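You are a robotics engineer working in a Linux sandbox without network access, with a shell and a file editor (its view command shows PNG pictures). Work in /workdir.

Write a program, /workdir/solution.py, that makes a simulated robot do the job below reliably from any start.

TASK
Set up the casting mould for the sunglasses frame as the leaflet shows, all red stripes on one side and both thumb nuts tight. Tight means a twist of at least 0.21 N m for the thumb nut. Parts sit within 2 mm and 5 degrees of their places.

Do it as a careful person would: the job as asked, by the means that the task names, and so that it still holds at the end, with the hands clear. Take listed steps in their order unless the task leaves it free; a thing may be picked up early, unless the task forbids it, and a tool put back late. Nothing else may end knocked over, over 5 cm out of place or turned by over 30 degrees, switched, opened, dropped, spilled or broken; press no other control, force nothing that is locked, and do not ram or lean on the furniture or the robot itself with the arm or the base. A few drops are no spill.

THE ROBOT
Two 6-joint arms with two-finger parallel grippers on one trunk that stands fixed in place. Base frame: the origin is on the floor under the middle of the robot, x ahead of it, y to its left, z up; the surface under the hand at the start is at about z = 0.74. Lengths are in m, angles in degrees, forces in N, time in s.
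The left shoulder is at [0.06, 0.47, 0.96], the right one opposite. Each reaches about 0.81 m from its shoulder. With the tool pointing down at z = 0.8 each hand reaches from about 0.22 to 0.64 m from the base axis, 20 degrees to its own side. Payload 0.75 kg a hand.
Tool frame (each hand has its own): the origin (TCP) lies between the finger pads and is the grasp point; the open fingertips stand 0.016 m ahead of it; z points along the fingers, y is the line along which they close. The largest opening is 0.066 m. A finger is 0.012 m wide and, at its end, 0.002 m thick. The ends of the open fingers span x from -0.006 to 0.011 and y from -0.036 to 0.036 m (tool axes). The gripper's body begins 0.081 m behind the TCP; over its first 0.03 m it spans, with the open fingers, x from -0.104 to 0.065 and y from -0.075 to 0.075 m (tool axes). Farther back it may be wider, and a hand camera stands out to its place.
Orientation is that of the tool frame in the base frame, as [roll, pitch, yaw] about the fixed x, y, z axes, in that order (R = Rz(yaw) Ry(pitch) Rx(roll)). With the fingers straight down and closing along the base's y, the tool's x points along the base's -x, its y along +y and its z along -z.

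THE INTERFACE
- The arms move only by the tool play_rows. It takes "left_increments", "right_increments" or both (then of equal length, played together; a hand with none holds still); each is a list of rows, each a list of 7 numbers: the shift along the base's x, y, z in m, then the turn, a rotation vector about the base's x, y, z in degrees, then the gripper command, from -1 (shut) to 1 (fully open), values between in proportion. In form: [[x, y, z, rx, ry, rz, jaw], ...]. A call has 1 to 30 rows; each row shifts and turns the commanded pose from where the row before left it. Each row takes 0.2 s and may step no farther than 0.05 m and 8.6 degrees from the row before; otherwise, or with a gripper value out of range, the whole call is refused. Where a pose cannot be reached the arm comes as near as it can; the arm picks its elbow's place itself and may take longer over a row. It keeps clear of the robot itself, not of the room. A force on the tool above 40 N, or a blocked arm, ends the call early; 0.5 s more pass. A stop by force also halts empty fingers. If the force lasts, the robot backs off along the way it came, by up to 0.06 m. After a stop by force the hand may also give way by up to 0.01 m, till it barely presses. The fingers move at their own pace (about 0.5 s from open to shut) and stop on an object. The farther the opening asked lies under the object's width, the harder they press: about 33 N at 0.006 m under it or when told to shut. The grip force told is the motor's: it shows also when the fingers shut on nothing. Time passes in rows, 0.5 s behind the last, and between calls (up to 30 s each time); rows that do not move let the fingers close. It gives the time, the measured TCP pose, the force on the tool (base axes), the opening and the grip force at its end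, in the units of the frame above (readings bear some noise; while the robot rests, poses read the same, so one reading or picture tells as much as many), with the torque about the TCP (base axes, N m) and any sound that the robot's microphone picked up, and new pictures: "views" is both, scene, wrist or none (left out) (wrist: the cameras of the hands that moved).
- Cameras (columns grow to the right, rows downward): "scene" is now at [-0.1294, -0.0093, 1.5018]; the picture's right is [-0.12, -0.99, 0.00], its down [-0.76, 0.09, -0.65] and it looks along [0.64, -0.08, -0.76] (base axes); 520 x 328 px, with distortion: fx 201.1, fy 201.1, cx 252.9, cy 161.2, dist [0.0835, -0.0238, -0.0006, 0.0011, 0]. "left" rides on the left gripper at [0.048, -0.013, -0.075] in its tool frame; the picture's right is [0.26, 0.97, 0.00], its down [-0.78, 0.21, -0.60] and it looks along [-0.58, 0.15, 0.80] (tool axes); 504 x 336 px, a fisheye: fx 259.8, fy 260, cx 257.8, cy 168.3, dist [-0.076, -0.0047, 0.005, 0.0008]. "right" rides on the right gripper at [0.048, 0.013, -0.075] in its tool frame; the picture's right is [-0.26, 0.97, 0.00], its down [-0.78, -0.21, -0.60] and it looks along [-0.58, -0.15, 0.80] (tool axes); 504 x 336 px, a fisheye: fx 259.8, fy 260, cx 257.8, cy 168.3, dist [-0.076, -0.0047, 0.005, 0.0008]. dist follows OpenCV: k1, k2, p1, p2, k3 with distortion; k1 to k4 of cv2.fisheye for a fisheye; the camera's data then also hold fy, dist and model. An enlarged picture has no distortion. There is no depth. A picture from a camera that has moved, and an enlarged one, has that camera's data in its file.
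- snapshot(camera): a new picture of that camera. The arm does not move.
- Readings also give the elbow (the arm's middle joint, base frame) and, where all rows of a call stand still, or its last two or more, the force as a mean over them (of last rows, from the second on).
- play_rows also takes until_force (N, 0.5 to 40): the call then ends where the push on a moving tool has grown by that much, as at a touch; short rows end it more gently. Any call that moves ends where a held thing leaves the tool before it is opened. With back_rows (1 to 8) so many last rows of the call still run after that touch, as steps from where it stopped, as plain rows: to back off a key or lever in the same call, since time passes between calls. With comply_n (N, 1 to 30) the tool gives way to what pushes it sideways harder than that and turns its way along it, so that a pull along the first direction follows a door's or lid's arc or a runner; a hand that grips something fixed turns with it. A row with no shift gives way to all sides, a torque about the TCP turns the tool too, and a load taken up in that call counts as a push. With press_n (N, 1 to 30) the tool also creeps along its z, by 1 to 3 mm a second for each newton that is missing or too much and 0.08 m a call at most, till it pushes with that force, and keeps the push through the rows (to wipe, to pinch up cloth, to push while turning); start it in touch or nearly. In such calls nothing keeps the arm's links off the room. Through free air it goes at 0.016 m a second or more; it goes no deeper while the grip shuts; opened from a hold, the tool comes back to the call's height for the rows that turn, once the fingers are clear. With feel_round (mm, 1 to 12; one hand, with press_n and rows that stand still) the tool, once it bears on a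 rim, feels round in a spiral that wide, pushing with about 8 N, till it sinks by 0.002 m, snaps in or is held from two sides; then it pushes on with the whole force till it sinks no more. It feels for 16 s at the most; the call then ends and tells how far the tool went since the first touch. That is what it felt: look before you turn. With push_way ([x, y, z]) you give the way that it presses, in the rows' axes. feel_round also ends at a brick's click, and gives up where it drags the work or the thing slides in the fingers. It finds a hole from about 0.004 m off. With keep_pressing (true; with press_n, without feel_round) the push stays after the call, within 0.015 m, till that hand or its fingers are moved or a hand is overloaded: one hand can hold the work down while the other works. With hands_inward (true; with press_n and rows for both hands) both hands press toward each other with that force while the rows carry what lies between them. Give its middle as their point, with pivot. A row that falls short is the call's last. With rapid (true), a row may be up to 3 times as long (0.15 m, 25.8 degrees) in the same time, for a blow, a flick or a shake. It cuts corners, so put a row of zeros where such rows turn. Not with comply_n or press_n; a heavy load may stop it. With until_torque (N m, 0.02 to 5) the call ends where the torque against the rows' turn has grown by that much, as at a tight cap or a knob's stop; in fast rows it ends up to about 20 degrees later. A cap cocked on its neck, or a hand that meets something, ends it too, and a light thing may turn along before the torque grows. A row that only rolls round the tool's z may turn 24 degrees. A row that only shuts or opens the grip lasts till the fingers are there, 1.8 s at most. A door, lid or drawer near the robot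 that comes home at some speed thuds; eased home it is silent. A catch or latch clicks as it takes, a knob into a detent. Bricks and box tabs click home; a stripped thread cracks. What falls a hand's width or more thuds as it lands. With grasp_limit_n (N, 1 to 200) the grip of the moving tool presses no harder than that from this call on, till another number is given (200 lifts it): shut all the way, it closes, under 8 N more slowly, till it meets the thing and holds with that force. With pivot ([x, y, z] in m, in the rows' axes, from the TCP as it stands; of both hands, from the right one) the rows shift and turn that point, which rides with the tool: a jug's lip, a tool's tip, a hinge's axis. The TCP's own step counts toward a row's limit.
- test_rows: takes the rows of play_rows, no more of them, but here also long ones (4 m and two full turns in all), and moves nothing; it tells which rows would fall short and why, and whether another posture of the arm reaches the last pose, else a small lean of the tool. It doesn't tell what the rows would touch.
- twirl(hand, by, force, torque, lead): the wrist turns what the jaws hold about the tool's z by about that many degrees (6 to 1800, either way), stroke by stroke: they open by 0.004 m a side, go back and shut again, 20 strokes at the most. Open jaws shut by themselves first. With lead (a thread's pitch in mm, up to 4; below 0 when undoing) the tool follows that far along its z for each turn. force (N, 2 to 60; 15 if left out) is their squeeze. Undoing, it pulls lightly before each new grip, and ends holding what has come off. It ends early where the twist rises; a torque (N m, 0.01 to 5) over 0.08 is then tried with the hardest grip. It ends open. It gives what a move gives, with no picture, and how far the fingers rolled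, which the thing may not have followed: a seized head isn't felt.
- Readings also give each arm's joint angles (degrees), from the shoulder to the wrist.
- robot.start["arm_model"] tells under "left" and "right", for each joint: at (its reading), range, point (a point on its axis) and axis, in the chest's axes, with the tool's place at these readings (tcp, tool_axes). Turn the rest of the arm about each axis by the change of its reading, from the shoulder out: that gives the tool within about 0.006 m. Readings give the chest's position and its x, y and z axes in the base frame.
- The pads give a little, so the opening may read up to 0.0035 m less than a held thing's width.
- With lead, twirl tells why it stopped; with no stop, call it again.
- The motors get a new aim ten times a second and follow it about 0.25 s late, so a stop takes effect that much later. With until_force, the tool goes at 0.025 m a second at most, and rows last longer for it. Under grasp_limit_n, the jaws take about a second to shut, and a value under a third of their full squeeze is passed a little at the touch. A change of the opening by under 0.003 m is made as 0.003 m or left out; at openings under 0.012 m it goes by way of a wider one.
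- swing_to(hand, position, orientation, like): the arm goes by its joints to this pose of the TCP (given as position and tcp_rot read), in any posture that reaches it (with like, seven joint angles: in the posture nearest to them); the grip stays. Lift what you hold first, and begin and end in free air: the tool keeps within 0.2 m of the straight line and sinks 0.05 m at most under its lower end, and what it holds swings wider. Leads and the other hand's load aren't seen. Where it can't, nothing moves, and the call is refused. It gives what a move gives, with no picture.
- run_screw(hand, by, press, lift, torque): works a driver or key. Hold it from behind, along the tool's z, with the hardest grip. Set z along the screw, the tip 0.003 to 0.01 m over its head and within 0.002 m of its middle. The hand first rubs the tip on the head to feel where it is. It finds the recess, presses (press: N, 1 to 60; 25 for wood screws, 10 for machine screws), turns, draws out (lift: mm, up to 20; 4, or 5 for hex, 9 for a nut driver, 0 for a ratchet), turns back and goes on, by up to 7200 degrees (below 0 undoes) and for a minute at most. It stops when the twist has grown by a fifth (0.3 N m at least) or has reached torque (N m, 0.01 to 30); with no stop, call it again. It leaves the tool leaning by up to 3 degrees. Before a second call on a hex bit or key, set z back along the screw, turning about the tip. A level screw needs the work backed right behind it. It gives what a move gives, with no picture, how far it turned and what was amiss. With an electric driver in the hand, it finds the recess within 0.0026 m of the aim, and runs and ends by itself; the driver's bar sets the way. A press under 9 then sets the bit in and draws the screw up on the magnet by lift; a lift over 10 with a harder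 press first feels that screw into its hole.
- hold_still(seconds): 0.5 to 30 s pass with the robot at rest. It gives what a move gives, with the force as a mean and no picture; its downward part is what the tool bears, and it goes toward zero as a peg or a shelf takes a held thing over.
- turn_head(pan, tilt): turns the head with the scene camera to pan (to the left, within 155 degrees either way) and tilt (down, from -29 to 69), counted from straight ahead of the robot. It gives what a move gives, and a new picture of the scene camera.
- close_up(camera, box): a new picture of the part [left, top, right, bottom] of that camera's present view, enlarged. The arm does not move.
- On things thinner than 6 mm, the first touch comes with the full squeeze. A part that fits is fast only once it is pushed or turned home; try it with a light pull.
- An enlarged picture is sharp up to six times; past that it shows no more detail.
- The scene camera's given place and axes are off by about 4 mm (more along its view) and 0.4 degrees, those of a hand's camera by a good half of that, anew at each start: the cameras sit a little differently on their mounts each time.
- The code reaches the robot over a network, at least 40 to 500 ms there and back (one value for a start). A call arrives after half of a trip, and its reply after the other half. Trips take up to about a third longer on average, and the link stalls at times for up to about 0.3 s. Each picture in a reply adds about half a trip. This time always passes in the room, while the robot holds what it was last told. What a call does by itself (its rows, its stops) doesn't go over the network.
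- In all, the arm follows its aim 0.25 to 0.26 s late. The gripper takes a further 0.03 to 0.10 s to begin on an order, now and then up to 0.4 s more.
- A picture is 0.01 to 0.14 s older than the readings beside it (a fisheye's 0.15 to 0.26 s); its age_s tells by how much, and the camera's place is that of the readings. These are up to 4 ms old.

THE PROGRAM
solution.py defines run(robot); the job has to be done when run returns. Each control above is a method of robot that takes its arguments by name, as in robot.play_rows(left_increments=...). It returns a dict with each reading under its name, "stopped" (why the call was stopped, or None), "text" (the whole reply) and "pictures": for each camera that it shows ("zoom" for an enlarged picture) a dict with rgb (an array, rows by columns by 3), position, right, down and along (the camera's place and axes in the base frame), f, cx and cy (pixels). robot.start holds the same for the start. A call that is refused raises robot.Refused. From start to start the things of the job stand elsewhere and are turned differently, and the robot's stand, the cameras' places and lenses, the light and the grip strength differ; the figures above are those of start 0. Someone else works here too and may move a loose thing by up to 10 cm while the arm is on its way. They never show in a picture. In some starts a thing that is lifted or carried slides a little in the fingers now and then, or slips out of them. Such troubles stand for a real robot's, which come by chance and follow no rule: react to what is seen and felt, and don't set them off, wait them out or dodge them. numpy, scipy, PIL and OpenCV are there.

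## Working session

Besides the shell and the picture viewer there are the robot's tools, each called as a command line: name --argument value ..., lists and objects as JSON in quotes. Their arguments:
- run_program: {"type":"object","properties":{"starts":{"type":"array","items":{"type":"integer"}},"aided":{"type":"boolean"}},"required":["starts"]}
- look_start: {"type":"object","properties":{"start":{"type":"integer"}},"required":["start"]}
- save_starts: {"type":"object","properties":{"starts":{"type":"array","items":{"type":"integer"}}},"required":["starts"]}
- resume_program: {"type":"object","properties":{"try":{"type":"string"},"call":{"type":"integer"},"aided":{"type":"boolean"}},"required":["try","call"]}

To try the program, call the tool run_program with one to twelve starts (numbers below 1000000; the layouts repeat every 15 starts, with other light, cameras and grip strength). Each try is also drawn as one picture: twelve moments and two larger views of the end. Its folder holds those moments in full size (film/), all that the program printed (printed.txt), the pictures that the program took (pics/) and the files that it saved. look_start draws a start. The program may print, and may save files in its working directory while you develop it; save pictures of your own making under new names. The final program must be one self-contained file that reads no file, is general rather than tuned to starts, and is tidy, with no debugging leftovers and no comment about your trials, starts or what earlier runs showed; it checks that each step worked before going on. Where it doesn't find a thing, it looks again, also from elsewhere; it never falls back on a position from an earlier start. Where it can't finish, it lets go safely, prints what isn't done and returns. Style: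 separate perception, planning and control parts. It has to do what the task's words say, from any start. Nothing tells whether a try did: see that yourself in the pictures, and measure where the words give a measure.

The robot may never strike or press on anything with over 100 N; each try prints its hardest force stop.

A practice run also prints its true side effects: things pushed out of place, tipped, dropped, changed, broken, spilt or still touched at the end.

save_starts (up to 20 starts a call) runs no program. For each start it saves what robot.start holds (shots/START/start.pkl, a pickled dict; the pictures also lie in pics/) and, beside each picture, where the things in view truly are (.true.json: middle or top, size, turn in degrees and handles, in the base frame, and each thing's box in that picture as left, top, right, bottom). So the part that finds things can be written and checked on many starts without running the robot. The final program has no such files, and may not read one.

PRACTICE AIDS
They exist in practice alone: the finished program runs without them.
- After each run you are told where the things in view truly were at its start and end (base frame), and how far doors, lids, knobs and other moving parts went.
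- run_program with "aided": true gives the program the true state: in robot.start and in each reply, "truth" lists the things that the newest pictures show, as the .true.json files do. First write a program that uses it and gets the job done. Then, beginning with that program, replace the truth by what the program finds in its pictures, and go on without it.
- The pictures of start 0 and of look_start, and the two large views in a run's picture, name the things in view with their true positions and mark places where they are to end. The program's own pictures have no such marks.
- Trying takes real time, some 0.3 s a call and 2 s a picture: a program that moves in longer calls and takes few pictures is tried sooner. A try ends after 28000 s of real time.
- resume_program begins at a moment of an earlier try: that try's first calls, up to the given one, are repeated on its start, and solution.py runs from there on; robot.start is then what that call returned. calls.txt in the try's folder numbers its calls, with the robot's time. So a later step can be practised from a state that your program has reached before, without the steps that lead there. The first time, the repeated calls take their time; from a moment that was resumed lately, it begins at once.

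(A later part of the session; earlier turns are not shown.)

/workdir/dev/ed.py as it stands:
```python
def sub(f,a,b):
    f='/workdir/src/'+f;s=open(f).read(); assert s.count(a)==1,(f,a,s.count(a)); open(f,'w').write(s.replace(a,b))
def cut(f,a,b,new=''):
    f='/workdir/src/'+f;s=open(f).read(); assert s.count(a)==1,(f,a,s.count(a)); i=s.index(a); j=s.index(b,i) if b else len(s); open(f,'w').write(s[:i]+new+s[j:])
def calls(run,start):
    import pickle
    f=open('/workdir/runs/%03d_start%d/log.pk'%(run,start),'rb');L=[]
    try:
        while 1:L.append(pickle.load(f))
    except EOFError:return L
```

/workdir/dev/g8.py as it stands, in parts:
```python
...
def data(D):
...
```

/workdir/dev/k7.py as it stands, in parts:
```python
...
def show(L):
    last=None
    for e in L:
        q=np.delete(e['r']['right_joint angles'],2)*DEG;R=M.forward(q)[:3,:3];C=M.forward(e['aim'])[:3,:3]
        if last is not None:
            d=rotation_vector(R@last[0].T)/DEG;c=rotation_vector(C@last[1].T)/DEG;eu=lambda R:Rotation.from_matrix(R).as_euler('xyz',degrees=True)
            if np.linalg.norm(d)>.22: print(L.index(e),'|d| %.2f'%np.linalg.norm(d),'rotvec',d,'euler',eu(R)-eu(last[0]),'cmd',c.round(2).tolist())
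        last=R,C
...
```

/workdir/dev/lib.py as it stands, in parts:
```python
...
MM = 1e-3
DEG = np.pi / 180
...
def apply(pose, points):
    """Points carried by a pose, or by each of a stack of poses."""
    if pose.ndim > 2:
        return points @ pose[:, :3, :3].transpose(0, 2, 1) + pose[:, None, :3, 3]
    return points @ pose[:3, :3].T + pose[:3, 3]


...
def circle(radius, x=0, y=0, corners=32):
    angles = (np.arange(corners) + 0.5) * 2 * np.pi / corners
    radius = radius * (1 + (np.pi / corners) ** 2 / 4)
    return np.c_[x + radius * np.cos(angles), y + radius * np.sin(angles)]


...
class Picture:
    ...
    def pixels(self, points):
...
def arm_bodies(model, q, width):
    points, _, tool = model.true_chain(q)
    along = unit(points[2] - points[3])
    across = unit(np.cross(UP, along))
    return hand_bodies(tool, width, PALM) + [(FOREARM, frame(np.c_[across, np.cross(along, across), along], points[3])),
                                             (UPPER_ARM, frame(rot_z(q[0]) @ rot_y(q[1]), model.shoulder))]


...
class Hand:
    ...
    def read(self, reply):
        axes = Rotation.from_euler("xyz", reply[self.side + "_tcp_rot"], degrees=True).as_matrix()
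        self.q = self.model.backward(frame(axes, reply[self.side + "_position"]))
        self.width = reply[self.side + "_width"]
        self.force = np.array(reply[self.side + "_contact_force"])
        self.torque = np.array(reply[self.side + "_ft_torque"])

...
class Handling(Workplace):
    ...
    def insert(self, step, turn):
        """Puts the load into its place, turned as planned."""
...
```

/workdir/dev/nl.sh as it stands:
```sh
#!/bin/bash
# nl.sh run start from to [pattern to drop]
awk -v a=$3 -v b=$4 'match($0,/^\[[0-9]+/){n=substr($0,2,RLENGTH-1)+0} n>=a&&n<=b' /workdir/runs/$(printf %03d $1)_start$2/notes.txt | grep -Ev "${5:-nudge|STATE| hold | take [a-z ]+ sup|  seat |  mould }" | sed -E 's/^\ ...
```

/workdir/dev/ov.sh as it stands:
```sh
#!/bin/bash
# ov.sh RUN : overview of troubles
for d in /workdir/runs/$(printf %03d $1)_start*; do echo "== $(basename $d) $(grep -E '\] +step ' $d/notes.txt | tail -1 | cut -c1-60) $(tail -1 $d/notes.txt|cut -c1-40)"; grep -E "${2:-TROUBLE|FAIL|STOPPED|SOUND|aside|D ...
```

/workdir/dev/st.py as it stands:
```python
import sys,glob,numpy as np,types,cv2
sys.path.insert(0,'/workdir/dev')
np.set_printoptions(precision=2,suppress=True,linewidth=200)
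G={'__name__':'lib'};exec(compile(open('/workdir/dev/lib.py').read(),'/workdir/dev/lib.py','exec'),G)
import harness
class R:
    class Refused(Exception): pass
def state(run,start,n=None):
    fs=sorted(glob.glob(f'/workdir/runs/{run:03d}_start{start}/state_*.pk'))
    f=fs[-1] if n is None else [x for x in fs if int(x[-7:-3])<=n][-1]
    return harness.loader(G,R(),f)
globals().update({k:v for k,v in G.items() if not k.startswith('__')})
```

run_program --starts '[1,3,6,8,11,12,14]' --aided true

```text
start 1: the program ran to its end; ended at 844 s after 442 calls; force stops 1, the hardest at 40 N; side effects: none; picture: runs/029_start1/film.png
truly, at the start (base frame, m): cavity plate middle [0.354, 0.198, 0.766], turned -97.0 degrees; cover plate middle [0.45, 0.187, 0.765], turned -97.0 degrees; clamp bar middle [0.53, 0.178, 0.763], turned -97.0 degrees; blue lens core middle [0.423, -0.496, 0.763], turned -104.0 degrees; yellow lens core middle [0.343, -0.264, 0.763], turned -126.0 degrees; nose core middle [0.33, -0.366, 0.763], turned 4.0 degrees; hinge insert middle [0.435, -0.231, 0.745], turned 38.0 degrees; core pin middle [0.478, -0.506, 0.751], turned 45.0 degrees; vent riser middle [0.537, -0.297, 0.767], turned -90.0 degrees; hinge insert middle [0.402, -0.242, 0.751], turned -98.0 degrees; guide pin middle [0.414, -0.396, 0.756], turned -90.0 degrees; core pin middle [0.378, -0.506, 0.752], turned 75.0 degrees; thick washer middle [0.471, -0.339, 0.761], turned -90.0 degrees; vent riser middle [0.583, -0.452, 0.762], turned -39.0 degrees; pouring funnel middle [0.583, -0.336, 0.762], turned -70.0 degrees; thumb nut middle [0.549, -0.497, 0.759], turned -156.0 degrees
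truly, at the end (base frame, m): cavity plate middle [0.394, -0.093, 0.761], turned -92.0 degrees; cover plate middle [0.45, 0.187, 0.765], turned -97.0 degrees; clamp bar middle [0.53, 0.178, 0.763], turned -97.0 degrees; blue lens core middle [0.395, -0.058, 0.769], turned -92.0 degrees; yellow lens core middle [0.392, -0.126, 0.769], turned -92.0 degrees; nose core middle [0.33, -0.366, 0.763], turned 4.0 degrees; hinge insert middle [0.283, -0.021, 0.745], turned 110.0 degrees; core pin middle [0.395, -0.057, 0.76], turned -71.0 degrees; hinge insert middle [0.407, -0.025, 0.769], turned 88.0 degrees; core pin middle [0.393, -0.127, 0.76], turned 142.0 degrees; vent riser middle [0.583, -0.452, 0.762], turned -39.0 degrees; pouring funnel middle [0.583, -0.336, 0.762], turned -70.0 degrees; thumb nut middle [0.549, -0.497, 0.759], turned -156.0 degrees; thumb nut middle [0.529, -0.425, 0.759], turned -30.0 degrees; right mould parts board middle [0.449, -0.375, 0.751], turned -90.0 degrees; left mould parts board middle [0.438, 0.188, 0.749], turned -97.0 degrees

start 3: the program ran to its end; ended at 942 s after 484 calls; force stops 0; side effects: none; picture: runs/029_start3/film.png
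truly, at the start (base frame, m): cavity plate middle [0.506, 0.233, 0.766], turned -91.0 degrees; cover plate middle [0.603, 0.232, 0.765], turned -91.0 degrees; clamp bar middle [0.683, 0.231, 0.763], turned -91.0 degrees; blue lens core middle [0.474, -0.376, 0.763], turned 35.0 degrees; yellow lens core middle [0.462, -0.251, 0.763], turned -90.0 degrees; nose core middle [0.498, -0.409, 0.763], turned -137.0 degrees; hinge insert middle [0.493, -0.19, 0.751], turned -125.0 degrees; core pin middle [0.502, -0.458, 0.754], turned -30.0 degrees; thick washer middle [0.576, -0.233, 0.761], turned -90.0 degrees; vent riser middle [0.696, -0.193, 0.762], turned -26.0 degrees; hinge insert middle [0.519, -0.264, 0.756], turned -90.0 degrees; core pin middle [0.713, -0.242, 0.754], turned 163.0 degrees; thick washer middle [0.576, -0.289, 0.761], turned -90.0 degrees; vent riser middle [0.553, -0.457, 0.762], turned -153.0 degrees; pouring funnel middle [0.642, -0.325, 0.767], turned -90.0 degrees; thumb nut middle [0.554, -0.35, 0.759], turned 36.0 degrees
truly, at the end (base frame, m): cavity plate middle [0.468, -0.046, 0.761], turned -92.0 degrees; cover plate middle [0.603, 0.232, 0.765], turned -91.0 degrees; clamp bar middle [0.683, 0.231, 0.763], turned -91.0 degrees; blue lens core middle [0.469, -0.012, 0.769], turned -92.0 degrees; yellow lens core middle [0.467, -0.08, 0.769], turned -92.0 degrees; nose core middle [0.498, -0.41, 0.763], turned -137.0 degrees; hinge insert middle [0.476, -0.114, 0.77], turned 88.0 degrees; guide pin middle [0.585, -0.193, 0.751], turned 141.0 degrees; core pin middle [0.467, -0.08, 0.76], turned -168.0 degrees; thick washer middle [0.576, -0.233, 0.761], turned -90.0 degrees; vent riser middle [0.696, -0.193, 0.762], turned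 -26.0 degrees; hinge insert middle [0.481, 0.022, 0.769], turned 88.0 degrees; core pin middle [0.469, -0.01, 0.76], turned -92.0 degrees; thick washer middle [0.576, -0.289, 0.761], turned -90.0 degrees; vent riser middle [0.553, -0.457, 0.762], turned -153.0 degrees; pouring funnel middle [0.642, -0.325, 0.767], turned -90.0 degrees

start 6: the program ran to its end; ended at 3104 s after 1247 calls; force stops 0; side effects: none; picture: runs/029_start6/film.png
truly, at the start (base frame, m): cavity plate middle [0.369, 0.177, 0.766], turned -66.0 degrees; cover plate middle [0.457, 0.217, 0.765], turned -66.0 degrees; clamp bar middle [0.53, 0.249, 0.763], turned -66.0 degrees; blue lens core middle [0.378, -0.372, 0.763], turned -143.0 degrees; yellow lens core middle [0.352, -0.266, 0.763], turned -141.0 degrees; nose core middle [0.55, -0.42, 0.763], turned 111.0 degrees; hinge insert middle [0.414, -0.273, 0.756], turned -90.0 degrees; thick washer middle [0.471, -0.283, 0.761], turned -90.0 degrees; vent riser middle [0.508, -0.23, 0.754], turned -162.0 degrees; hinge insert middle [0.315, -0.353, 0.751], turned 174.0 degrees; core pin middle [0.326, -0.506, 0.751], turned 135.0 degrees; thick washer middle [0.471, -0.339, 0.761], turned -90.0 degrees; vent riser middle [0.537, -0.453, 0.767], turned -90.0 degrees; pouring funnel middle [0.605, -0.349, 0.752], turned 95.0 degrees; thumb nut middle [0.416, -0.478, 0.759], turned 26.0 degrees; thumb nut middle [0.584, -0.476, 0.752], turned 109.0 degrees
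truly, at the end (base frame, m): cavity plate middle [0.387, -0.094, 0.761], turned -96.0 degrees; cover plate middle [0.387, -0.094, 0.774], turned -96.0 degrees; clamp bar middle [0.387, -0.094, 0.784], turned -96.0 degrees; blue lens core middle [0.391, -0.06, 0.769], turned -97.0 degrees; yellow lens core middle [0.384, -0.129, 0.769], turned -96.0 degrees; nose core middle [0.378, -0.094, 0.769], turned -96.0 degrees; hinge insert middle [0.405, -0.028, 0.769], turned 84.0 degrees; vent riser middle [0.378, -0.025, 0.795], turned 132.0 degrees; thick washer middle [0.397, 0.002, 0.79], turned 151.0 degrees; vent riser middle [0.363, -0.16, 0.795], turned 169.0 degrees; pouring funnel middle [0.406, -0.096, 0.795], turned 48.0 degrees; thumb nut middle [0.397, 0.002, 0.8], turned -94.0 degrees; thumb nut middle [0.377, -0.191, 0.8], turned 14.0 degrees; right mould parts board middle [0.45, -0.375, 0.751], turned -90.0 degrees; left mould parts board middle [0.446, 0.212, 0.749], turned -66.0 degrees

start 8: the program ran to its end; ended at 4195 s after 1716 calls; force stops 0; side effects: none; picture: runs/029_start8/film.png
truly, at the start (base frame, m): cavity plate middle [0.445, 0.233, 0.766], turned -90.0 degrees; cover plate middle [0.542, 0.234, 0.765], turned -90.0 degrees; clamp bar middle [0.622, 0.234, 0.763], turned -90.0 degrees; blue lens core middle [0.389, -0.394, 0.763], turned 147.0 degrees; yellow lens core middle [0.466, -0.364, 0.763], turned 97.0 degrees; nose core middle [0.655, -0.257, 0.747], turned -59.0 degrees; hinge insert middle [0.464, -0.223, 0.756], turned -90.0 degrees; guide pin middle [0.396, -0.456, 0.751], turned 134.0 degrees; core pin middle [0.365, -0.22, 0.754], turned -64.0 degrees; thick washer middle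 [0.521, -0.233, 0.761], turned -90.0 degrees; vent riser middle [0.634, -0.179, 0.746], turned -29.0 degrees; hinge insert middle [0.409, -0.193, 0.751], turned -97.0 degrees; guide pin middle [0.428, -0.458, 0.751], turned -151.0 degrees; core pin middle [0.556, -0.457, 0.751], turned -173.0 degrees; vent riser middle [0.633, -0.33, 0.762], turned 65.0 degrees; pouring funnel middle [0.501, -0.48, 0.752], turned -113.0 degrees
truly, at the end (base frame, m): cavity plate middle [0.381, -0.041, 0.761], turned -92.0 degrees; cover plate middle [0.381, -0.041, 0.774], turned -92.0 degrees; clamp bar middle [0.381, -0.041, 0.784], turned -92.0 degrees; blue lens core middle [0.382, -0.006, 0.769], turned -92.0 degrees; yellow lens core middle [0.38, -0.075, 0.769], turned -91.0 degrees; nose core middle [0.372, -0.041, 0.769], turned 88.0 degrees; thick washer middle [0.379, -0.137, 0.79], turned -13.0 degrees; vent riser middle [0.362, -0.108, 0.795], turned -170.0 degrees; thick washer middle [0.384, 0.056, 0.79], turned 63.0 degrees; vent riser middle [0.366, 0.028, 0.795], turned 108.0 degrees; pouring funnel middle [0.4, -0.041, 0.795], turned -40.0 degrees; thumb nut middle [0.379, -0.138, 0.8], turned -84.0 degrees; thumb nut middle [0.384, 0.056, 0.8], turned -22.0 degrees; right mould parts board middle [0.499, -0.325, 0.751], turned -90.0 degrees

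start 11: the program ran to its end; ended at 3578 s after 1565 calls; force stops 0; side effects: none; picture: runs/029_start11/film.png
truly, at the start (base frame, m): cavity plate middle [0.482, 0.224, 0.766], turned -106.0 degrees; cover plate middle [0.575, 0.197, 0.765], turned -106.0 degrees; clamp bar middle [0.651, 0.174, 0.763], turned -106.0 degrees; blue lens core middle [0.496, -0.403, 0.763], turned 49.0 degrees; yellow lens core middle [0.457, -0.301, 0.763], turned -90.0 degrees; nose core middle [0.467, -0.521, 0.75], turned -5.0 degrees; hinge insert middle [0.417, -0.262, 0.751], turned 81.0 degrees; guide pin middle [0.514, -0.355, 0.756], turned -90.0 degrees; core pin middle [0.416, -0.303, 0.754], turned 45.0 degrees; thick washer middle [0.571, -0.283, 0.761], turned -90.0 degrees; vent riser middle [0.48, -0.226, 0.746], turned 3.0 degrees; guide pin middle [0.421, -0.386, 0.751], turned -88.0 degrees; core pin middle [0.416, -0.426, 0.754], turned -120.0 degrees; thick washer middle [0.571, -0.339, 0.761], turned -90.0 degrees; vent riser middle [0.637, -0.453, 0.767], turned -90.0 degrees; pouring funnel middle [0.683, -0.384, 0.762], turned 135.0 degrees
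truly, at the end (base frame, m): cavity plate middle [0.401, -0.087, 0.761], turned -95.0 degrees; cover plate middle [0.401, -0.087, 0.774], turned -95.0 degrees; clamp bar middle [0.401, -0.086, 0.784], turned -95.0 degrees; blue lens core middle [0.404, -0.053, 0.769], turned -94.0 degrees; yellow lens core middle [0.398, -0.121, 0.769], turned -94.0 degrees; nose core middle [0.392, -0.086, 0.769], turned 86.0 degrees; guide pin middle [0.427, -0.007, 0.769], turned -164.0 degrees; thick washer middle [0.394, -0.183, 0.79], turned -127.0 degrees; vent riser middle [0.379, -0.153, 0.795], turned -107.0 degrees; hinge insert middle [0.417, -0.02, 0.769], turned 86.0 degrees; thick washer middle [0.41, 0.01, 0.79], turned -163.0 degrees; vent riser middle [0.389, -0.017, 0.795], turned -43.0 degrees; pouring funnel middle [0.419, -0.088, 0.795], turned 163.0 degrees; thumb nut middle [0.409, 0.01, 0.8], turned -47.0 degrees; thumb nut middle [0.394, -0.183, 0.8], turned -64.0 degrees; right mould parts board middle [0.549, -0.375, 0.751], turned -90.0 degrees

start 12: the program ran to its end; ended at 1112 s after 540 calls; force stops 0; side effects: none; picture: runs/029_start12/film.png
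truly, at the start (base frame, m): cavity plate middle [0.504, 0.232, 0.766], turned -101.0 degrees; cover plate middle [0.599, 0.212, 0.765], turned -101.0 degrees; clamp bar middle [0.678, 0.197, 0.763], turned -101.0 degrees; blue lens core middle [0.457, -0.449, 0.763], turned -90.0 degrees; yellow lens core middle [0.462, -0.315, 0.763], turned -176.0 degrees; nose core middle [0.501, -0.228, 0.75], turned 140.0 degrees; vent riser middle [0.637, -0.297, 0.767], turned -90.0 degrees; thick washer middle [0.571, -0.339, 0.761], turned -90.0 degrees; vent riser middle [0.681, -0.499, 0.762], turned 101.0 degrees; pouring funnel middle [0.557, -0.524, 0.752], turned -6.0 degrees; thumb nut middle [0.633, -0.456, 0.759], turned -110.0 degrees; thumb nut middle [0.413, -0.389, 0.75], turned 91.0 degrees; bolster plate middle [0.579, -0.095, 0.775], turned -90.0 degrees; right mould parts board middle [0.549, -0.375, 0.751], turned -90.0 degrees; left mould parts board middle [0.588, 0.215, 0.749], turned -101.0 degrees
truly, at the end (base frame, m): cavity plate middle [0.418, -0.093, 0.761], turned -92.0 degrees; cover plate middle [0.599, 0.212, 0.765], turned -101.0 degrees; clamp bar middle [0.678, 0.197, 0.763], turned -101.0 degrees; blue lens core middle [0.419, -0.058, 0.769], turned -93.0 degrees; yellow lens core middle [0.417, -0.127, 0.769], turned -92.0 degrees; nose core middle [0.387, 0.091, 0.75], turned 150.0 degrees; thick washer middle [0.571, -0.283, 0.761], turned -90.0 degrees; vent riser middle [0.637, -0.297, 0.767], turned -90.0 degrees; hinge insert middle [0.435, -0.022, 0.771], turned -15.0 degrees; thick washer middle [0.571, -0.339, 0.761], turned -90.0 degrees; vent riser middle [0.681, -0.499, 0.762], turned 101.0 degrees; pouring funnel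 middle [0.557, -0.524, 0.752], turned -6.0 degrees; thumb nut middle [0.633, -0.456, 0.759], turned -111.0 degrees; thumb nut middle [0.413, -0.389, 0.75], turned 91.0 degrees; right mould parts board middle [0.549, -0.375, 0.751], turned -90.0 degrees

start 14: the program ran to its end; ended at 3086 s after 1338 calls; force stops 0; side effects: none; picture: runs/029_start14/film.png
truly, at the start (base frame, m): cavity plate middle [0.387, 0.249, 0.766], turned -79.0 degrees; cover plate middle [0.482, 0.268, 0.765], turned -79.0 degrees; clamp bar middle [0.561, 0.284, 0.763], turned -79.0 degrees; blue lens core middle [0.37, -0.447, 0.763], turned 74.0 degrees; yellow lens core middle [0.357, -0.251, 0.763], turned -90.0 degrees; nose core middle [0.468, -0.338, 0.763], turned 155.0 degrees; hinge insert middle [0.329, -0.19, 0.751], turned -64.0 degrees; guide pin middle [0.275, -0.069, 0.751], turned 1.0 degrees; core pin middle [0.414, -0.387, 0.759], turned -90.0 degrees; thick washer middle [0.471, -0.233, 0.761], turned -90.0 degrees; vent riser middle [0.537, -0.247, 0.767], turned -90.0 degrees; hinge insert middle [0.438, -0.19, 0.751], turned -104.0 degrees; guide pin middle [0.537, -0.187, 0.751], turned -5.0 degrees; core pin middle [0.425, -0.459, 0.754], turned 49.0 degrees; thick washer middle [0.471, -0.289, 0.761], turned -90.0 degrees; vent riser middle [0.458, -0.473, 0.746], turned 1.0 degrees
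truly, at the end (base frame, m): cavity plate middle [0.385, -0.041, 0.761], turned -95.0 degrees; cover plate middle [0.385, -0.041, 0.774], turned -95.0 degrees; clamp bar middle [0.385, -0.04, 0.784], turned -95.0 degrees; blue lens core middle [0.388, -0.007, 0.769], turned -94.0 degrees; yellow lens core middle [0.382, -0.075, 0.769], turned -94.0 degrees; nose core middle [0.376, -0.041, 0.769], turned -95.0 degrees; hinge insert middle [0.389, -0.11, 0.769], turned 85.0 degrees; guide pin middle [0.412, 0.039, 0.769], turned 42.0 degrees; thick washer middle [0.393, 0.056, 0.79], turned 166.0 degrees; vent riser middle [0.374, 0.027, 0.795], turned -54.0 degrees; hinge insert middle [0.401, 0.026, 0.769], turned 85.0 degrees; thick washer middle [0.377, -0.138, 0.79], turned 39.0 degrees; vent riser middle [0.362, -0.108, 0.795], turned 95.0 degrees; pouring funnel middle [0.402, -0.043, 0.795], turned -115.0 degrees; thumb nut middle [0.393, 0.056, 0.8], turned -130.0 degrees; thumb nut middle [0.377, -0.137, 0.8], turned 5.0 degrees
```

```bash
cd /workdir; W=120 dev/ov.sh 29 'TROUBLE|FAIL|STOPPED|SOUND|DONE' | sed -E 's/TROUBLE (the )?//' 
```

```text
== 029_start1 [433|832|835|87]   step  6 hinge insert [442|844|842|88] end
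191 core pin is not where it was
412 right arm was stopped: out of reach
418 right arm was stopped: out of reach
421 right arm was stopped: out of reach
424 right arm was stopped: out of reach
427 right arm was stopped: out of reach
430 right arm was stopped: out of reach
433 right arm was stopped: out of reach
436 right arm was stopped: out of reach
436 FAILED the hinge insert does not get to its place
439 STOPPED play_rows stopped in row 2 (right hand): the force on the tool passed its limit at 40 N (the readings are fr
439 right arm was stopped: stopped in row 2 (right hand): the force on the tool passed its limit at 40 N (th
442 NOT DONE [6, 7, 8, 9, 10, 11, 12, 13, 14, 15, 16, 17, 18]
== 029_start11 [1507|3452|4895|220]   step  18 riser [1565|3578|5067|236] end
552 guide pin does not go into its place
623 guide pin does not go into its place
756 clamp bar does not sit right
792 clamp bar does not go into its place
922 washer does not sit right
955 washer does not sit right
1200 STOPPED play_rows stopped in row 15 (left hand): the torque grew by the amount asked; the commanded pose is now the
1218 STOPPED play_rows stopped in row 16 (left hand): the torque grew by the amount asked; the commanded pose is now the
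1370 STOPPED play_rows stopped in row 9 (right hand): the torque grew by the amount asked; the commanded pose is now the
1387 STOPPED play_rows stopped in row 8 (right hand): the torque grew by the amount asked; the commanded pose is now the
1545 mould is not where it was
1565 DONE
== 029_start12 [492|1013|1056|92]   step  5 hinge insert [540|1112|1121|100] end
433 hinge insert is not to be seen in its place
492 hinge insert is not to be seen in its place
525 hinge insert cannot be put aside
527 hinge insert cannot be put aside
529 hinge insert cannot be put aside
531 hinge insert cannot be put aside
533 hinge insert cannot be put aside
533 FAILED the hinge insert does not get to its place
535 hinge insert cannot be put aside
540 NOT DONE [5, 6, 7, 8, 9, 10, 11, 12, 13, 14, 15, 16, 17, 18]
== 029_start14 [1289|2963|3924|168]   step  18 riser [1338|3086|4087|181] end
666 STOPPED play_rows stopped in row 6 (right hand): the held thing left the tool; the commanded pose is now the measure
666 right arm was stopped: stopped in row 6 (right hand): the held thing left the tool; the commanded pose i
685 washer is not where it was
942 STOPPED play_rows stopped in row 8 (left hand): the torque grew by the amount asked; the commanded pose is now the m
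959 STOPPED play_rows stopped in row 5 (left hand): the torque grew by the amount asked; the commanded pose is now the m
967 thumb nut is not where it was
1133 STOPPED play_rows stopped in row 11 (right hand): the torque grew by the amount asked; the commanded pose is now th
1148 STOPPED play_rows stopped in row 4 (right hand): the torque grew by the amount asked; the commanded pose is now the
1155 funnel is not where it was
1238 riser is not where it was
1338 DONE
== 029_start3 [451|885|908|84]   step  7 nose core [484|942|950|87] end
465 nose core cannot be put aside
467 nose core cannot be put aside
469 nose core cannot be put aside
471 nose core cannot be put aside
473 nose core cannot be put aside
475 nose core cannot be put aside
477 nose core cannot be put aside
477 FAILED the nose core does not get to its place
479 nose core cannot be put aside
484 NOT DONE [7, 8, 9, 10, 11, 12, 13, 14, 15, 16, 17, 18]
== 029_start6 [1206|3004|3813|166]   step  18 riser [1247|3104|3921|178] end
910 STOPPED play_rows stopped in row 7 (left hand): the torque grew by the amount asked; the commanded pose is now the m
928 STOPPED play_rows stopped in row 3 (right hand): the torque grew by the amount asked; the commanded pose is now the 
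1090 STOPPED play_rows stopped in row 11 (right hand): the torque grew by the amount asked; the commanded pose is now th
1108 STOPPED play_rows stopped in row 3 (right hand): the torque grew by the amount asked; the commanded pose is now the
1247 DONE
== 029_start8 [1661|4056|5544|187]   step  18 riser [1716|4195|5751|202] end
205 core pin does not go into its place
389 hinge insert does not go into its place
598 guide pin does not go into its place
623 guide pin does not go into its place
718 guide pin does not go into its place
742 guide pin does not go into its place
786 guide pin does not go into its place
808 guide pin does not go into its place
1094 STOPPED play_rows stopped in row 4 (left hand): the torque grew by the amount asked; the commanded pose is now the 
1224 STOPPED play_rows stopped in row 4 (left hand): the torque grew by the amount asked; the commanded pose is now the 
1276 STOPPED play_rows stopped in row 15 (left hand): the torque grew by the amount asked; the commanded pose is now the
1294 STOPPED play_rows stopped in row 10 (left hand): the torque grew by the amount asked; the commanded pose is now the
1455 STOPPED play_rows stopped in row 13 (right hand): the torque grew by the amount asked; the commanded pose is now th
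1476 STOPPED play_rows stopped in row 3 (right hand): the torque grew by the amount asked; the commanded pose is now the
1553 riser does not go into its place
1578 riser does not go into its place
1716 DONE
```

```bash
cd /workdir; W=150 dev/nl.sh 29 1 392 442 'STATE|fit ' | head -50; python3 - <<'E'
import sys; sys.path.insert(0,'dev')
from ed import *
L=calls(29,1)
for k in range(409,420):
    c=L[k]
    if c['name']=='play_rows': print(k,list(c['kw']),len(list(c['kw'].values())[0]),c['r']['text'][:330].replace('\n',' | '), c['r']['right_joint angles'])
E
```

```text
392 nudge z27.0 err [-0.16 0.4 2.1] [0.11 -0.23 -0.01] dq [0.1 0.13 0.2] F [3. 3. 4.] w9.0
393 nudge z27.0 err [-0.5 0.83 -1.3] [0.11 -0.13 -0.] dq [0.01 0.27 0.15] F [-4. -3. 4.] w9.0
394 nudge z27.0 err [0.54 -0.15 -2.4] [0.5 -0.33 -0.02] dq [-0.14 -0.06 0.37] F [4. 8. 1.] w9.0
395 nudge z27.0 err [0.36 -0.1 -2.7] [0.5 -0.23 -0.01] dq [-0.03 0.05 -0.03] F [3. 4. 1.] w9.0
395 near [0.31 0.22 0.8] [0.5 -0.23 -0.01]
396 nudge z19.5 err [0.11 -0.11 4.6] [0.3 -0.13 -0.] dq [0.02 0.16 -0.29] F [-9. -11. 5.] w9.0
396 sink [0.16 0.02 5.6] [0.3 -0.13 -0.]
397 bear 0.7 3 [-0.61 -1.38 3.99] [-0.3 0.17 0.02]
398 bear 1.3 3 [-1.07 -1.98 1.79] [-0.49 0.27 -0.18]
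399 nudge z17.5 err [-1.52 -0.33 2.68] [-0.49 0.37 -0.17] dq [-0.04 0.08 -0.13] F [-11. -14. 5.] w9.0
399 sink [-0.7 -1.39 1.68] [-0.49 0.37 -0.17]
400 bear 0.6 4 [-0.91 -1.88 0.78] [-0.69 0.37 -0.17]
401 home [-0.58 -1.28 0.58] [-0.6 0.47 -0.16]
402 centre [-0.45 -1.13 0.56] [-0.6 0.46 0.04]
403 centre [-0.24 -1.03 0.36] [-0.6 0.46 0.04]
404 centre [-0.45 -1.06 0.46] [-0.7 0.47 0.04]
405 centre [-0.37 -1.06 0.36] [-0.7 0.56 0.04]
411 seat hinge insert side 0.6 high 0.7..0.9 lean 1.1 sup 0.72 n 211 2
411 TRUTH hinge i [283 -21 745] hinge i [407 -25 769] bolster [394 -92 775]
411 step 6 hinge insert
411 plan hinge insert right cost 3.35 w6 final False lean 40>50 q [71. 56. 73. -29. 95. -32.] end [285. -140. 740.]
412 TROUBLE the right arm was stopped: out of reach
412 step 6 hinge insert
414 plan hinge insert right cost 3.35 w6 final False lean 40>50 q [71. 56. 73. -29. 95. -32.] end [285. -140. 740.]
418 TROUBLE the right arm was stopped: out of reach
418 step 6 hinge insert
420 plan hinge insert right cost 3.15 w6 final False lean 39>50 q [71. 56. 73. -29. 95. -32.] end [285. -140. 740.]
421 TROUBLE the right arm was stopped: out of reach
421 step 6 hinge insert
423 plan hinge insert right cost 3.15 w6 final False lean 39>50 q [71. 56. 73. -29. 95. -32.] end [285. -140. 740.]
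424 TROUBLE the right arm was stopped: out of reach
424 step 6 hinge insert
426 plan hinge insert right cost 3.15 w6 final False lean 39>50 q [71. 56. 73. -29. 95. -32.] end [285. -140. 740.]
427 TROUBLE the right arm was stopped: out of reach
427 step 6 hinge insert
429 plan hinge insert right cost 3.15 w6 final False lean 39>50 q [71. 56. 73. -29. 95. -32.] end [285. -140. 740.]
430 TROUBLE the right arm was stopped: out of reach
430 step 6 hinge insert
432 plan hinge insert right cost 3.15 w6 final False lean 39>50 q [71. 56. 73. -29. 95. -32.] end [285. -140. 740.]
433 TROUBLE the right arm was stopped: out of reach
433 step 6 hinge insert
435 plan hinge insert right cost 3.15 w6 final False lean 39>50 q [71. 56. 73. -29. 95. -32.] end [285. -140. 740.]
436 TROUBLE the right arm was stopped: out of reach
436 FAILED the hinge insert does not get to its place
439 STOPPED play_rows stopped in row 2 (right hand): the force on the tool passed its limit at 40 N (the readings are from after the stop) (hand on th
439 TROUBLE the right arm was stopped: stopped in row 2 (right hand): the force on the tool passed its limit at 40 N (the readings are from after the 
442 NOT DONE [6, 7, 8, 9, 10, 11, 12, 13, 14, 15, 16, 17, 18]
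442 end
409 ['right_increments'] 3 time: 800.5 | left_position: [0.2512, 0.4298, 1.0514] | left_tcp_rot: [174.8, 1.0, 177.3] | left_contact_force: [-0.2, 0.5, 0.1] | left_mean force: [0.12, -0.04, 0.01] | left_ft_torque: [-0.01, 0.01, 0.0] | left_width: 0.066 | left_grasp_force: 0.1 | left_joint angles: [17.3, -31.2, 0.0, 120.6, -5.3, 90.9, 14.5] | left_elbow: [-0.04, 0.501, 1.248 [50.9, 51.4, 0.0, 52.8, 2.9, 73.9, -40.2]
412 ['right_increments'] 28 time: 807.2 | left_position: [0.2512, 0.4298, 1.0514] | left_tcp_rot: [174.8, 1.0, 177.3] | left_contact_force: [0.8, -0.3, 0.8] | left_ft_torque: [0.01, -0.01, 0.03] | left_width: 0.066 | left_grasp_force: 0.1 | left_joint angles: [17.3, -31.2, 0.0, 120.6, -5.3, 90.9, 14.5] | left_elbow: [-0.04, 0.501, 1.2481] | right_position: [0.2821, -0.0343, [76.5, 34.0, 0.0, 104.7, -64.1, 39.4, 104.8]
413 ['right_increments'] 2 time: 808.2 | left_position: [0.2512, 0.4298, 1.0514] | left_tcp_rot: [174.8, 1.0, 177.3] | left_contact_force: [0.1, -0.1, -0.7] | left_ft_torque: [-0.02, -0.02, 0.05] | left_width: 0.066 | left_grasp_force: 0.1 | left_joint angles: [17.3, -31.2, 0.0, 120.6, -5.3, 90.9, 14.5] | left_elbow: [-0.04, 0.501, 1.2481] | right_position: [0.2821, -0.034 [76.5, 33.9, 0.0, 104.8, -64.4, 39.3, 105.1]
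414 ['left_increments'] 2 time: 809.2 | left_position: [0.251, 0.4298, 1.0515] | left_tcp_rot: [174.7, 1.0, 177.3] | left_contact_force: [-2.8, 2.4, -6.5] | left_ft_torque: [-0.1, -0.3, -0.08] | left_width: 0.066 | left_grasp_force: 0.1 | left_joint angles: [17.3, -31.2, 0.0, 120.6, -5.3, 91.0, 14.5] | left_elbow: [-0.04, 0.501, 1.2481] | right_position: [0.2821, -0.0344, [76.5, 33.8, 0.0, 104.9, -64.3, 39.3, 104.9]
415 ['right_increments'] 6 time: 811.5 | left_position: [0.2512, 0.4298, 1.0519] | left_tcp_rot: [174.8, 1.0, 177.3] | left_contact_force: [-3.4, 2.0, -4.5] | left_mean force: [-2.58, 1.98, -4.94] | left_ft_torque: [-0.09, -0.28, -0.03] | left_width: 0.066 | left_grasp_force: 0.0 | left_joint angles: [17.3, -31.2, 0.0, 120.5, -5.3, 91.0, 14.5] | left_elbow: [-0.04, 0.501,  [76.4, 32.0, 0.0, 107.5, -68.7, 37.7, 112.5]
418 ['right_increments'] 6 time: 813.4 | left_position: [0.2513, 0.4297, 1.0522] | left_tcp_rot: [174.8, 1.1, 177.3] | left_contact_force: [-1.3, 1.5, -3.7] | left_ft_torque: [-0.09, -0.25, -0.06] | left_width: 0.066 | left_grasp_force: 0.0 | left_joint angles: [17.3, -31.2, 0.0, 120.5, -5.3, 91.0, 14.5] | left_elbow: [-0.04, 0.501, 1.2481] | right_position: [0.2821, -0.03 [76.4, 32.0, 0.0, 107.3, -68.7, 37.6, 111.5]
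419 ['right_increments'] 2 time: 814.4 | left_position: [0.2513, 0.4297, 1.0523] | left_tcp_rot: [174.8, 1.1, 177.3] | left_contact_force: [-2.1, 1.8, -4.7] | left_ft_torque: [-0.08, -0.21, -0.05] | left_width: 0.066 | left_grasp_force: 0.1 | left_joint angles: [17.3, -31.2, 0.0, 120.4, -5.3, 91.0, 14.5] | left_elbow: [-0.04, 0.501, 1.2481] | right_position: [0.2821, -0.03 [76.4, 32.0, 0.0, 107.2, -68.5, 37.6, 110.8]
```

```bash
cd /workdir; W=210 dev/nl.sh 29 1 150 391 'STATE|fit |nudge|bear|sink|home|centre|near|pinch|carry|seat|replan' | head -40; python3 - <<'E'
import sys; sys.path.insert(0,'dev')
from ed import *
L=calls(29,1)
for k in (412,418,439):
    c=L[k]; print(k,[l for l in c['r']['text'].split('\n') if not l.startswith(('left_','chest','time'))])
E
```

```text
152 pulled [400.31 -93.12] -92.47965286592556
152 step 0 core pin
152 plan core pin right cost 0.93 w8 final True lean 4>40 q [60. 56. 64. -33. 86. -50.] end [399. -128. 746.]
187 TRUTH core pi [394 -128 760] bolster [396 -93 775]
187 step 1 core pin
187 plan core pin right cost 1.13 w8 final True lean 3>40 q [66. 55. 66. -42. 73. -66.] end [401. -58. 746.]
191 TROUBLE the core pin is not where it was
191 step 1 core pin
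207 plan core pin right cost 1.04 w8 final True lean 12>35 q [64. 53. 67. -38. 70. -69.] end [401. -58. 746.]
242 TRUTH core pi [397 -58 760] core pi [394 -128 760]
242 step 2 cavity plate
247 TRUTH core pi [397 -58 760] core pi [394 -128 760]
252 TRUTH core pi [397 -58 760] core pi [394 -128 760]
255 TRUTH core pi [397 -58 760] core pi [394 -128 760]
255 plan cavity plate left cost 1.19 w60 final True lean 31>30 q [-55. 61. 51. -21. 48. -125.] end [400. -93. 754.]
296 TRUTH cavity [394 -91 761]
296 step 3 blue lens core
296 plan blue lens core right cost 0.60 w38 final True lean 0>0 q [50. 47. 69. 0. 65. 140.] end [400. -58. 758.]
332 TRUTH blue le [395 -57 769] core pi [396 -57 760] core pi [393 -127 760]
332 step 4 yellow lens core
332 plan yellow lens core right cost 0.60 w38 final True lean 0>0 q [46. 39. 85. 0. 57. -44.] end [397. -126. 758.]
371 TRUTH blue le [395 -58 769] yellow [392 -126 769] core pi [396 -57 760] core pi [393 -127 760] bolster [395 -92 775]
371 step 5 hinge insert
371 plan hinge insert right cost 0.74 w10 final True lean 5>5 q [51. 53. 57. 3. 67. -40.] end [412. -24. 758.]
412 ['right_position: [0.2821, -0.0343, 0.7979]', 'right_tcp_rot: [-173.0, 39.8, -154.8]', 'right_contact_force: [7.1, 15.4, -8.9]', 'right_ft_torque: [-0.3, -0.12, -0.46]', 'right_width: 0.036', 'right_grasp_force: 0.0', 'right_joint angles: [76.5, 34.0, 0.0, 104.7, -64.1, 39.4, 104.8]', 'right_elbow: [0.111, -0.2591, 1.1761]', "right hand out of reach, approached as far as the arm can: row 23 (row 23: the arm would meet the robot's body; short by 0.004 m and 1.0 degrees)", "right joints allow a turn about the tool's z of: [0.0, -20.0]", 'head pan, tilt: [-0.1, 44.1]']
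418 ['right_position: [0.2821, -0.0354, 0.8066]', 'right_tcp_rot: [-177.5, 41.8, -158.3]', 'right_contact_force: [13.5, -6.3, -6.2]', 'right_ft_torque: [0.03, -0.53, -0.11]', 'right_width: 0.013', 'right_grasp_force: 0.2', 'right_joint angles: [76.4, 32.0, 0.0, 107.3, -68.7, 37.6, 111.5]', 'right_elbow: [0.1092, -0.2671, 1.1831]', "right hand out of reach, approached as far as the arm can: row 4 (row 4: the arm would meet the robot's body; short by 0.004 m and 1.0 degrees)", "right joints allow a turn about the tool's z of: [50.0, -30.0]", 'head pan, tilt: [-0.1, 44.1]']
439 ['right_position: [0.2792, -0.0382, 0.8134]', 'right_tcp_rot: [-177.6, 40.5, -158.8]', 'right_contact_force: [-4.2, -8.9, 3.4]', 'right_ft_torque: [-0.13, -0.06, -0.19]', 'right_width: 0.036', 'right_grasp_force: 0.0', 'right_joint angles: [76.4, 30.6, 0.0, 107.5, -65.1, 37.9, 108.2]', 'right_elbow: [0.1079, -0.2718, 1.188]', "right joints allow a turn about the tool's z of: [60.0, -30.0]", 'head pan, tilt: [-0.1, 44.1]', 'stops so far: 1, the hardest at 40 N', "stopped in row 2 (right hand): the force on the tool passed its limit at 40 N (the readings are from after the stop) (hand on the robot's body); the commanded pose is now the measured one"]
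```

View /workdir/runs/029_start1/film.png

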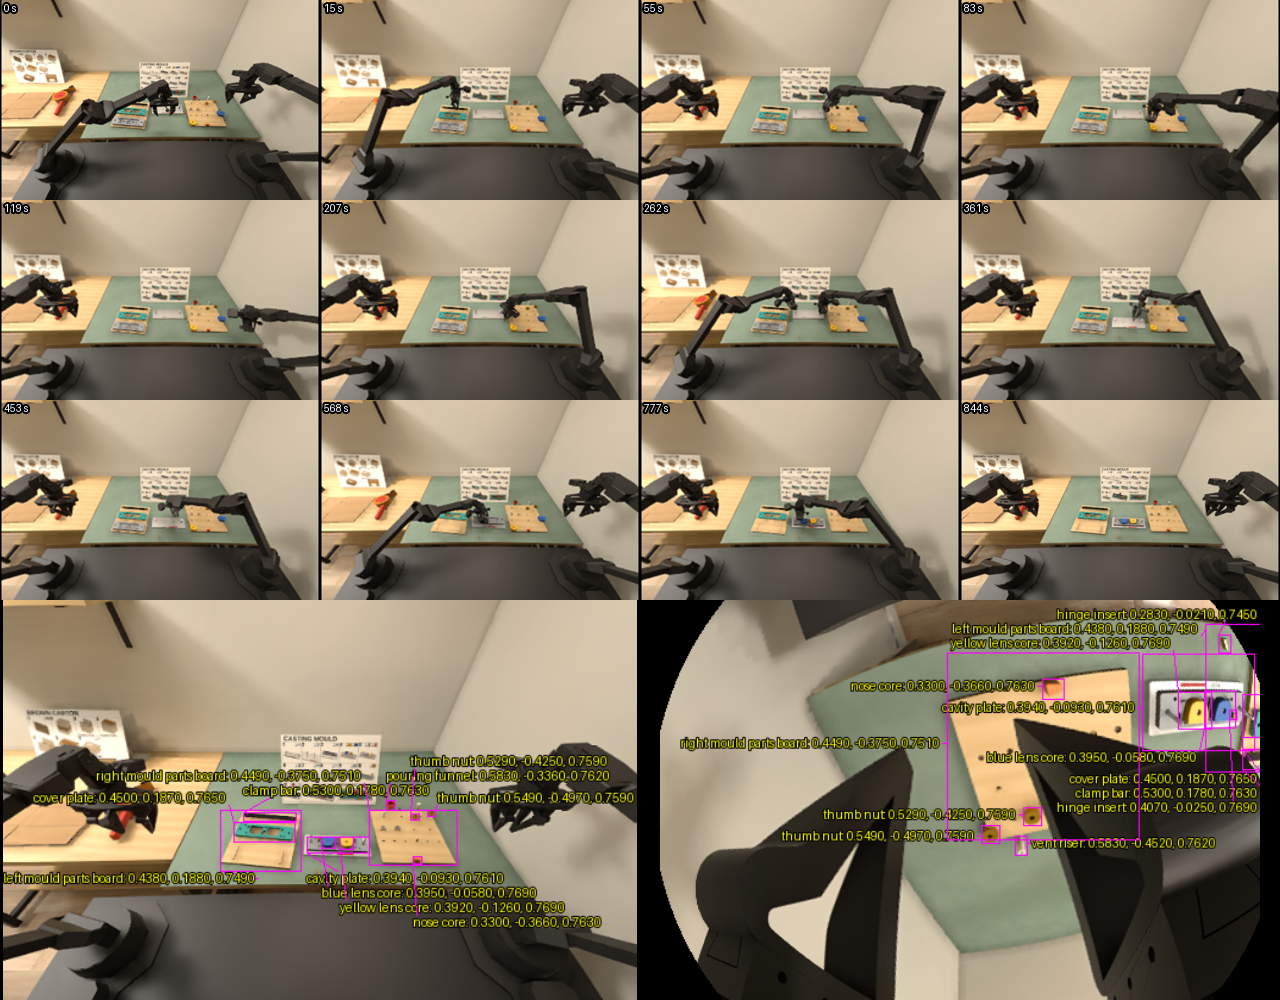

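```bash
cd /workdir; python3 - <<'E'
import sys; sys.path.insert(0,'dev')
from lib import *
from st import state
from ed import calls
import glob
J=state(29,1,411)
L=calls(29,1)
P=J.table.picture
im=np.ascontiguousarray(P.data['rgb']).copy()
im=cv2.resize(im,None,fx=2.5,fy=2.5,interpolation=cv2.INTER_CUBIC)
for z,c in ((0.88,(255,0,0)),):
  for x in np.arange(0.05,0.26,0.05):
    pts=np.array([[x,y,z] for y in np.arange(-.6,.61,.02)])
    for u,v in P.pixels(pts): cv2.circle(im,(int(u*2.5+.75),int(v*2.5+.75)),1,c,-1)
cv2.imwrite('v/a.png',im[...,::-1])
m=J.models['right']
for k in (412,418,439):
    q=np.array(L[k]['r']['right_joint angles'])[[0,1,3,4,5,6]]*DEG
    h=J.hands['right'];h.read(L[k]['r']);q=h.q
    for name,(s,p) in zip('f f palm fore upper'.split(),arm_bodies(m,q,.036)):
        c=apply(p,s.corners); i=np.argsort(c[:,0]+c[:,2])[:3]; print(k,name,(c[i]/MM).round(0).tolist())
E
```

```text
412 f [[209.0, -3.0, 817.0], [218.0, -2.0, 809.0], [217.0, -24.0, 818.0]]
412 f [[233.0, -71.0, 821.0], [242.0, -67.0, 813.0], [241.0, -92.0, 822.0]]
412 palm [[173.0, -40.0, 815.0], [169.0, -40.0, 831.0], [188.0, -35.0, 813.0]]
412 fore [[109.0, -76.0, 906.0], [124.0, -10.0, 965.0], [196.0, -97.0, 906.0]]
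412 upper [[33.0, -368.0, 1018.0], [16.0, -441.0, 1068.0], [130.0, -391.0, 1018.0]]
418 f [[209.0, -5.0, 827.0], [218.0, -3.0, 820.0], [216.0, -26.0, 827.0]]
418 f [[233.0, -73.0, 826.0], [241.0, -69.0, 819.0], [240.0, -94.0, 826.0]]
418 palm [[172.0, -41.0, 822.0], [169.0, -43.0, 839.0], [187.0, -36.0, 821.0]]
418 fore [[107.0, -86.0, 911.0], [123.0, -20.0, 970.0], [194.0, -107.0, 911.0]]
418 upper [[33.0, -370.0, 1021.0], [15.0, -444.0, 1069.0], [130.0, -393.0, 1021.0]]
439 f [[207.0, -7.0, 836.0], [216.0, -5.0, 828.0], [214.0, -28.0, 835.0]]
439 f [[230.0, -75.0, 835.0], [238.0, -72.0, 827.0], [237.0, -96.0, 834.0]]
439 palm [[170.0, -43.0, 831.0], [167.0, -44.0, 848.0], [185.0, -38.0, 830.0]]
439 fore [[107.0, -86.0, 921.0], [123.0, -21.0, 981.0], [195.0, -107.0, 921.0]]
439 upper [[32.0, -371.0, 1024.0], [14.0, -447.0, 1069.0], [130.0, -395.0, 1024.0]]
```

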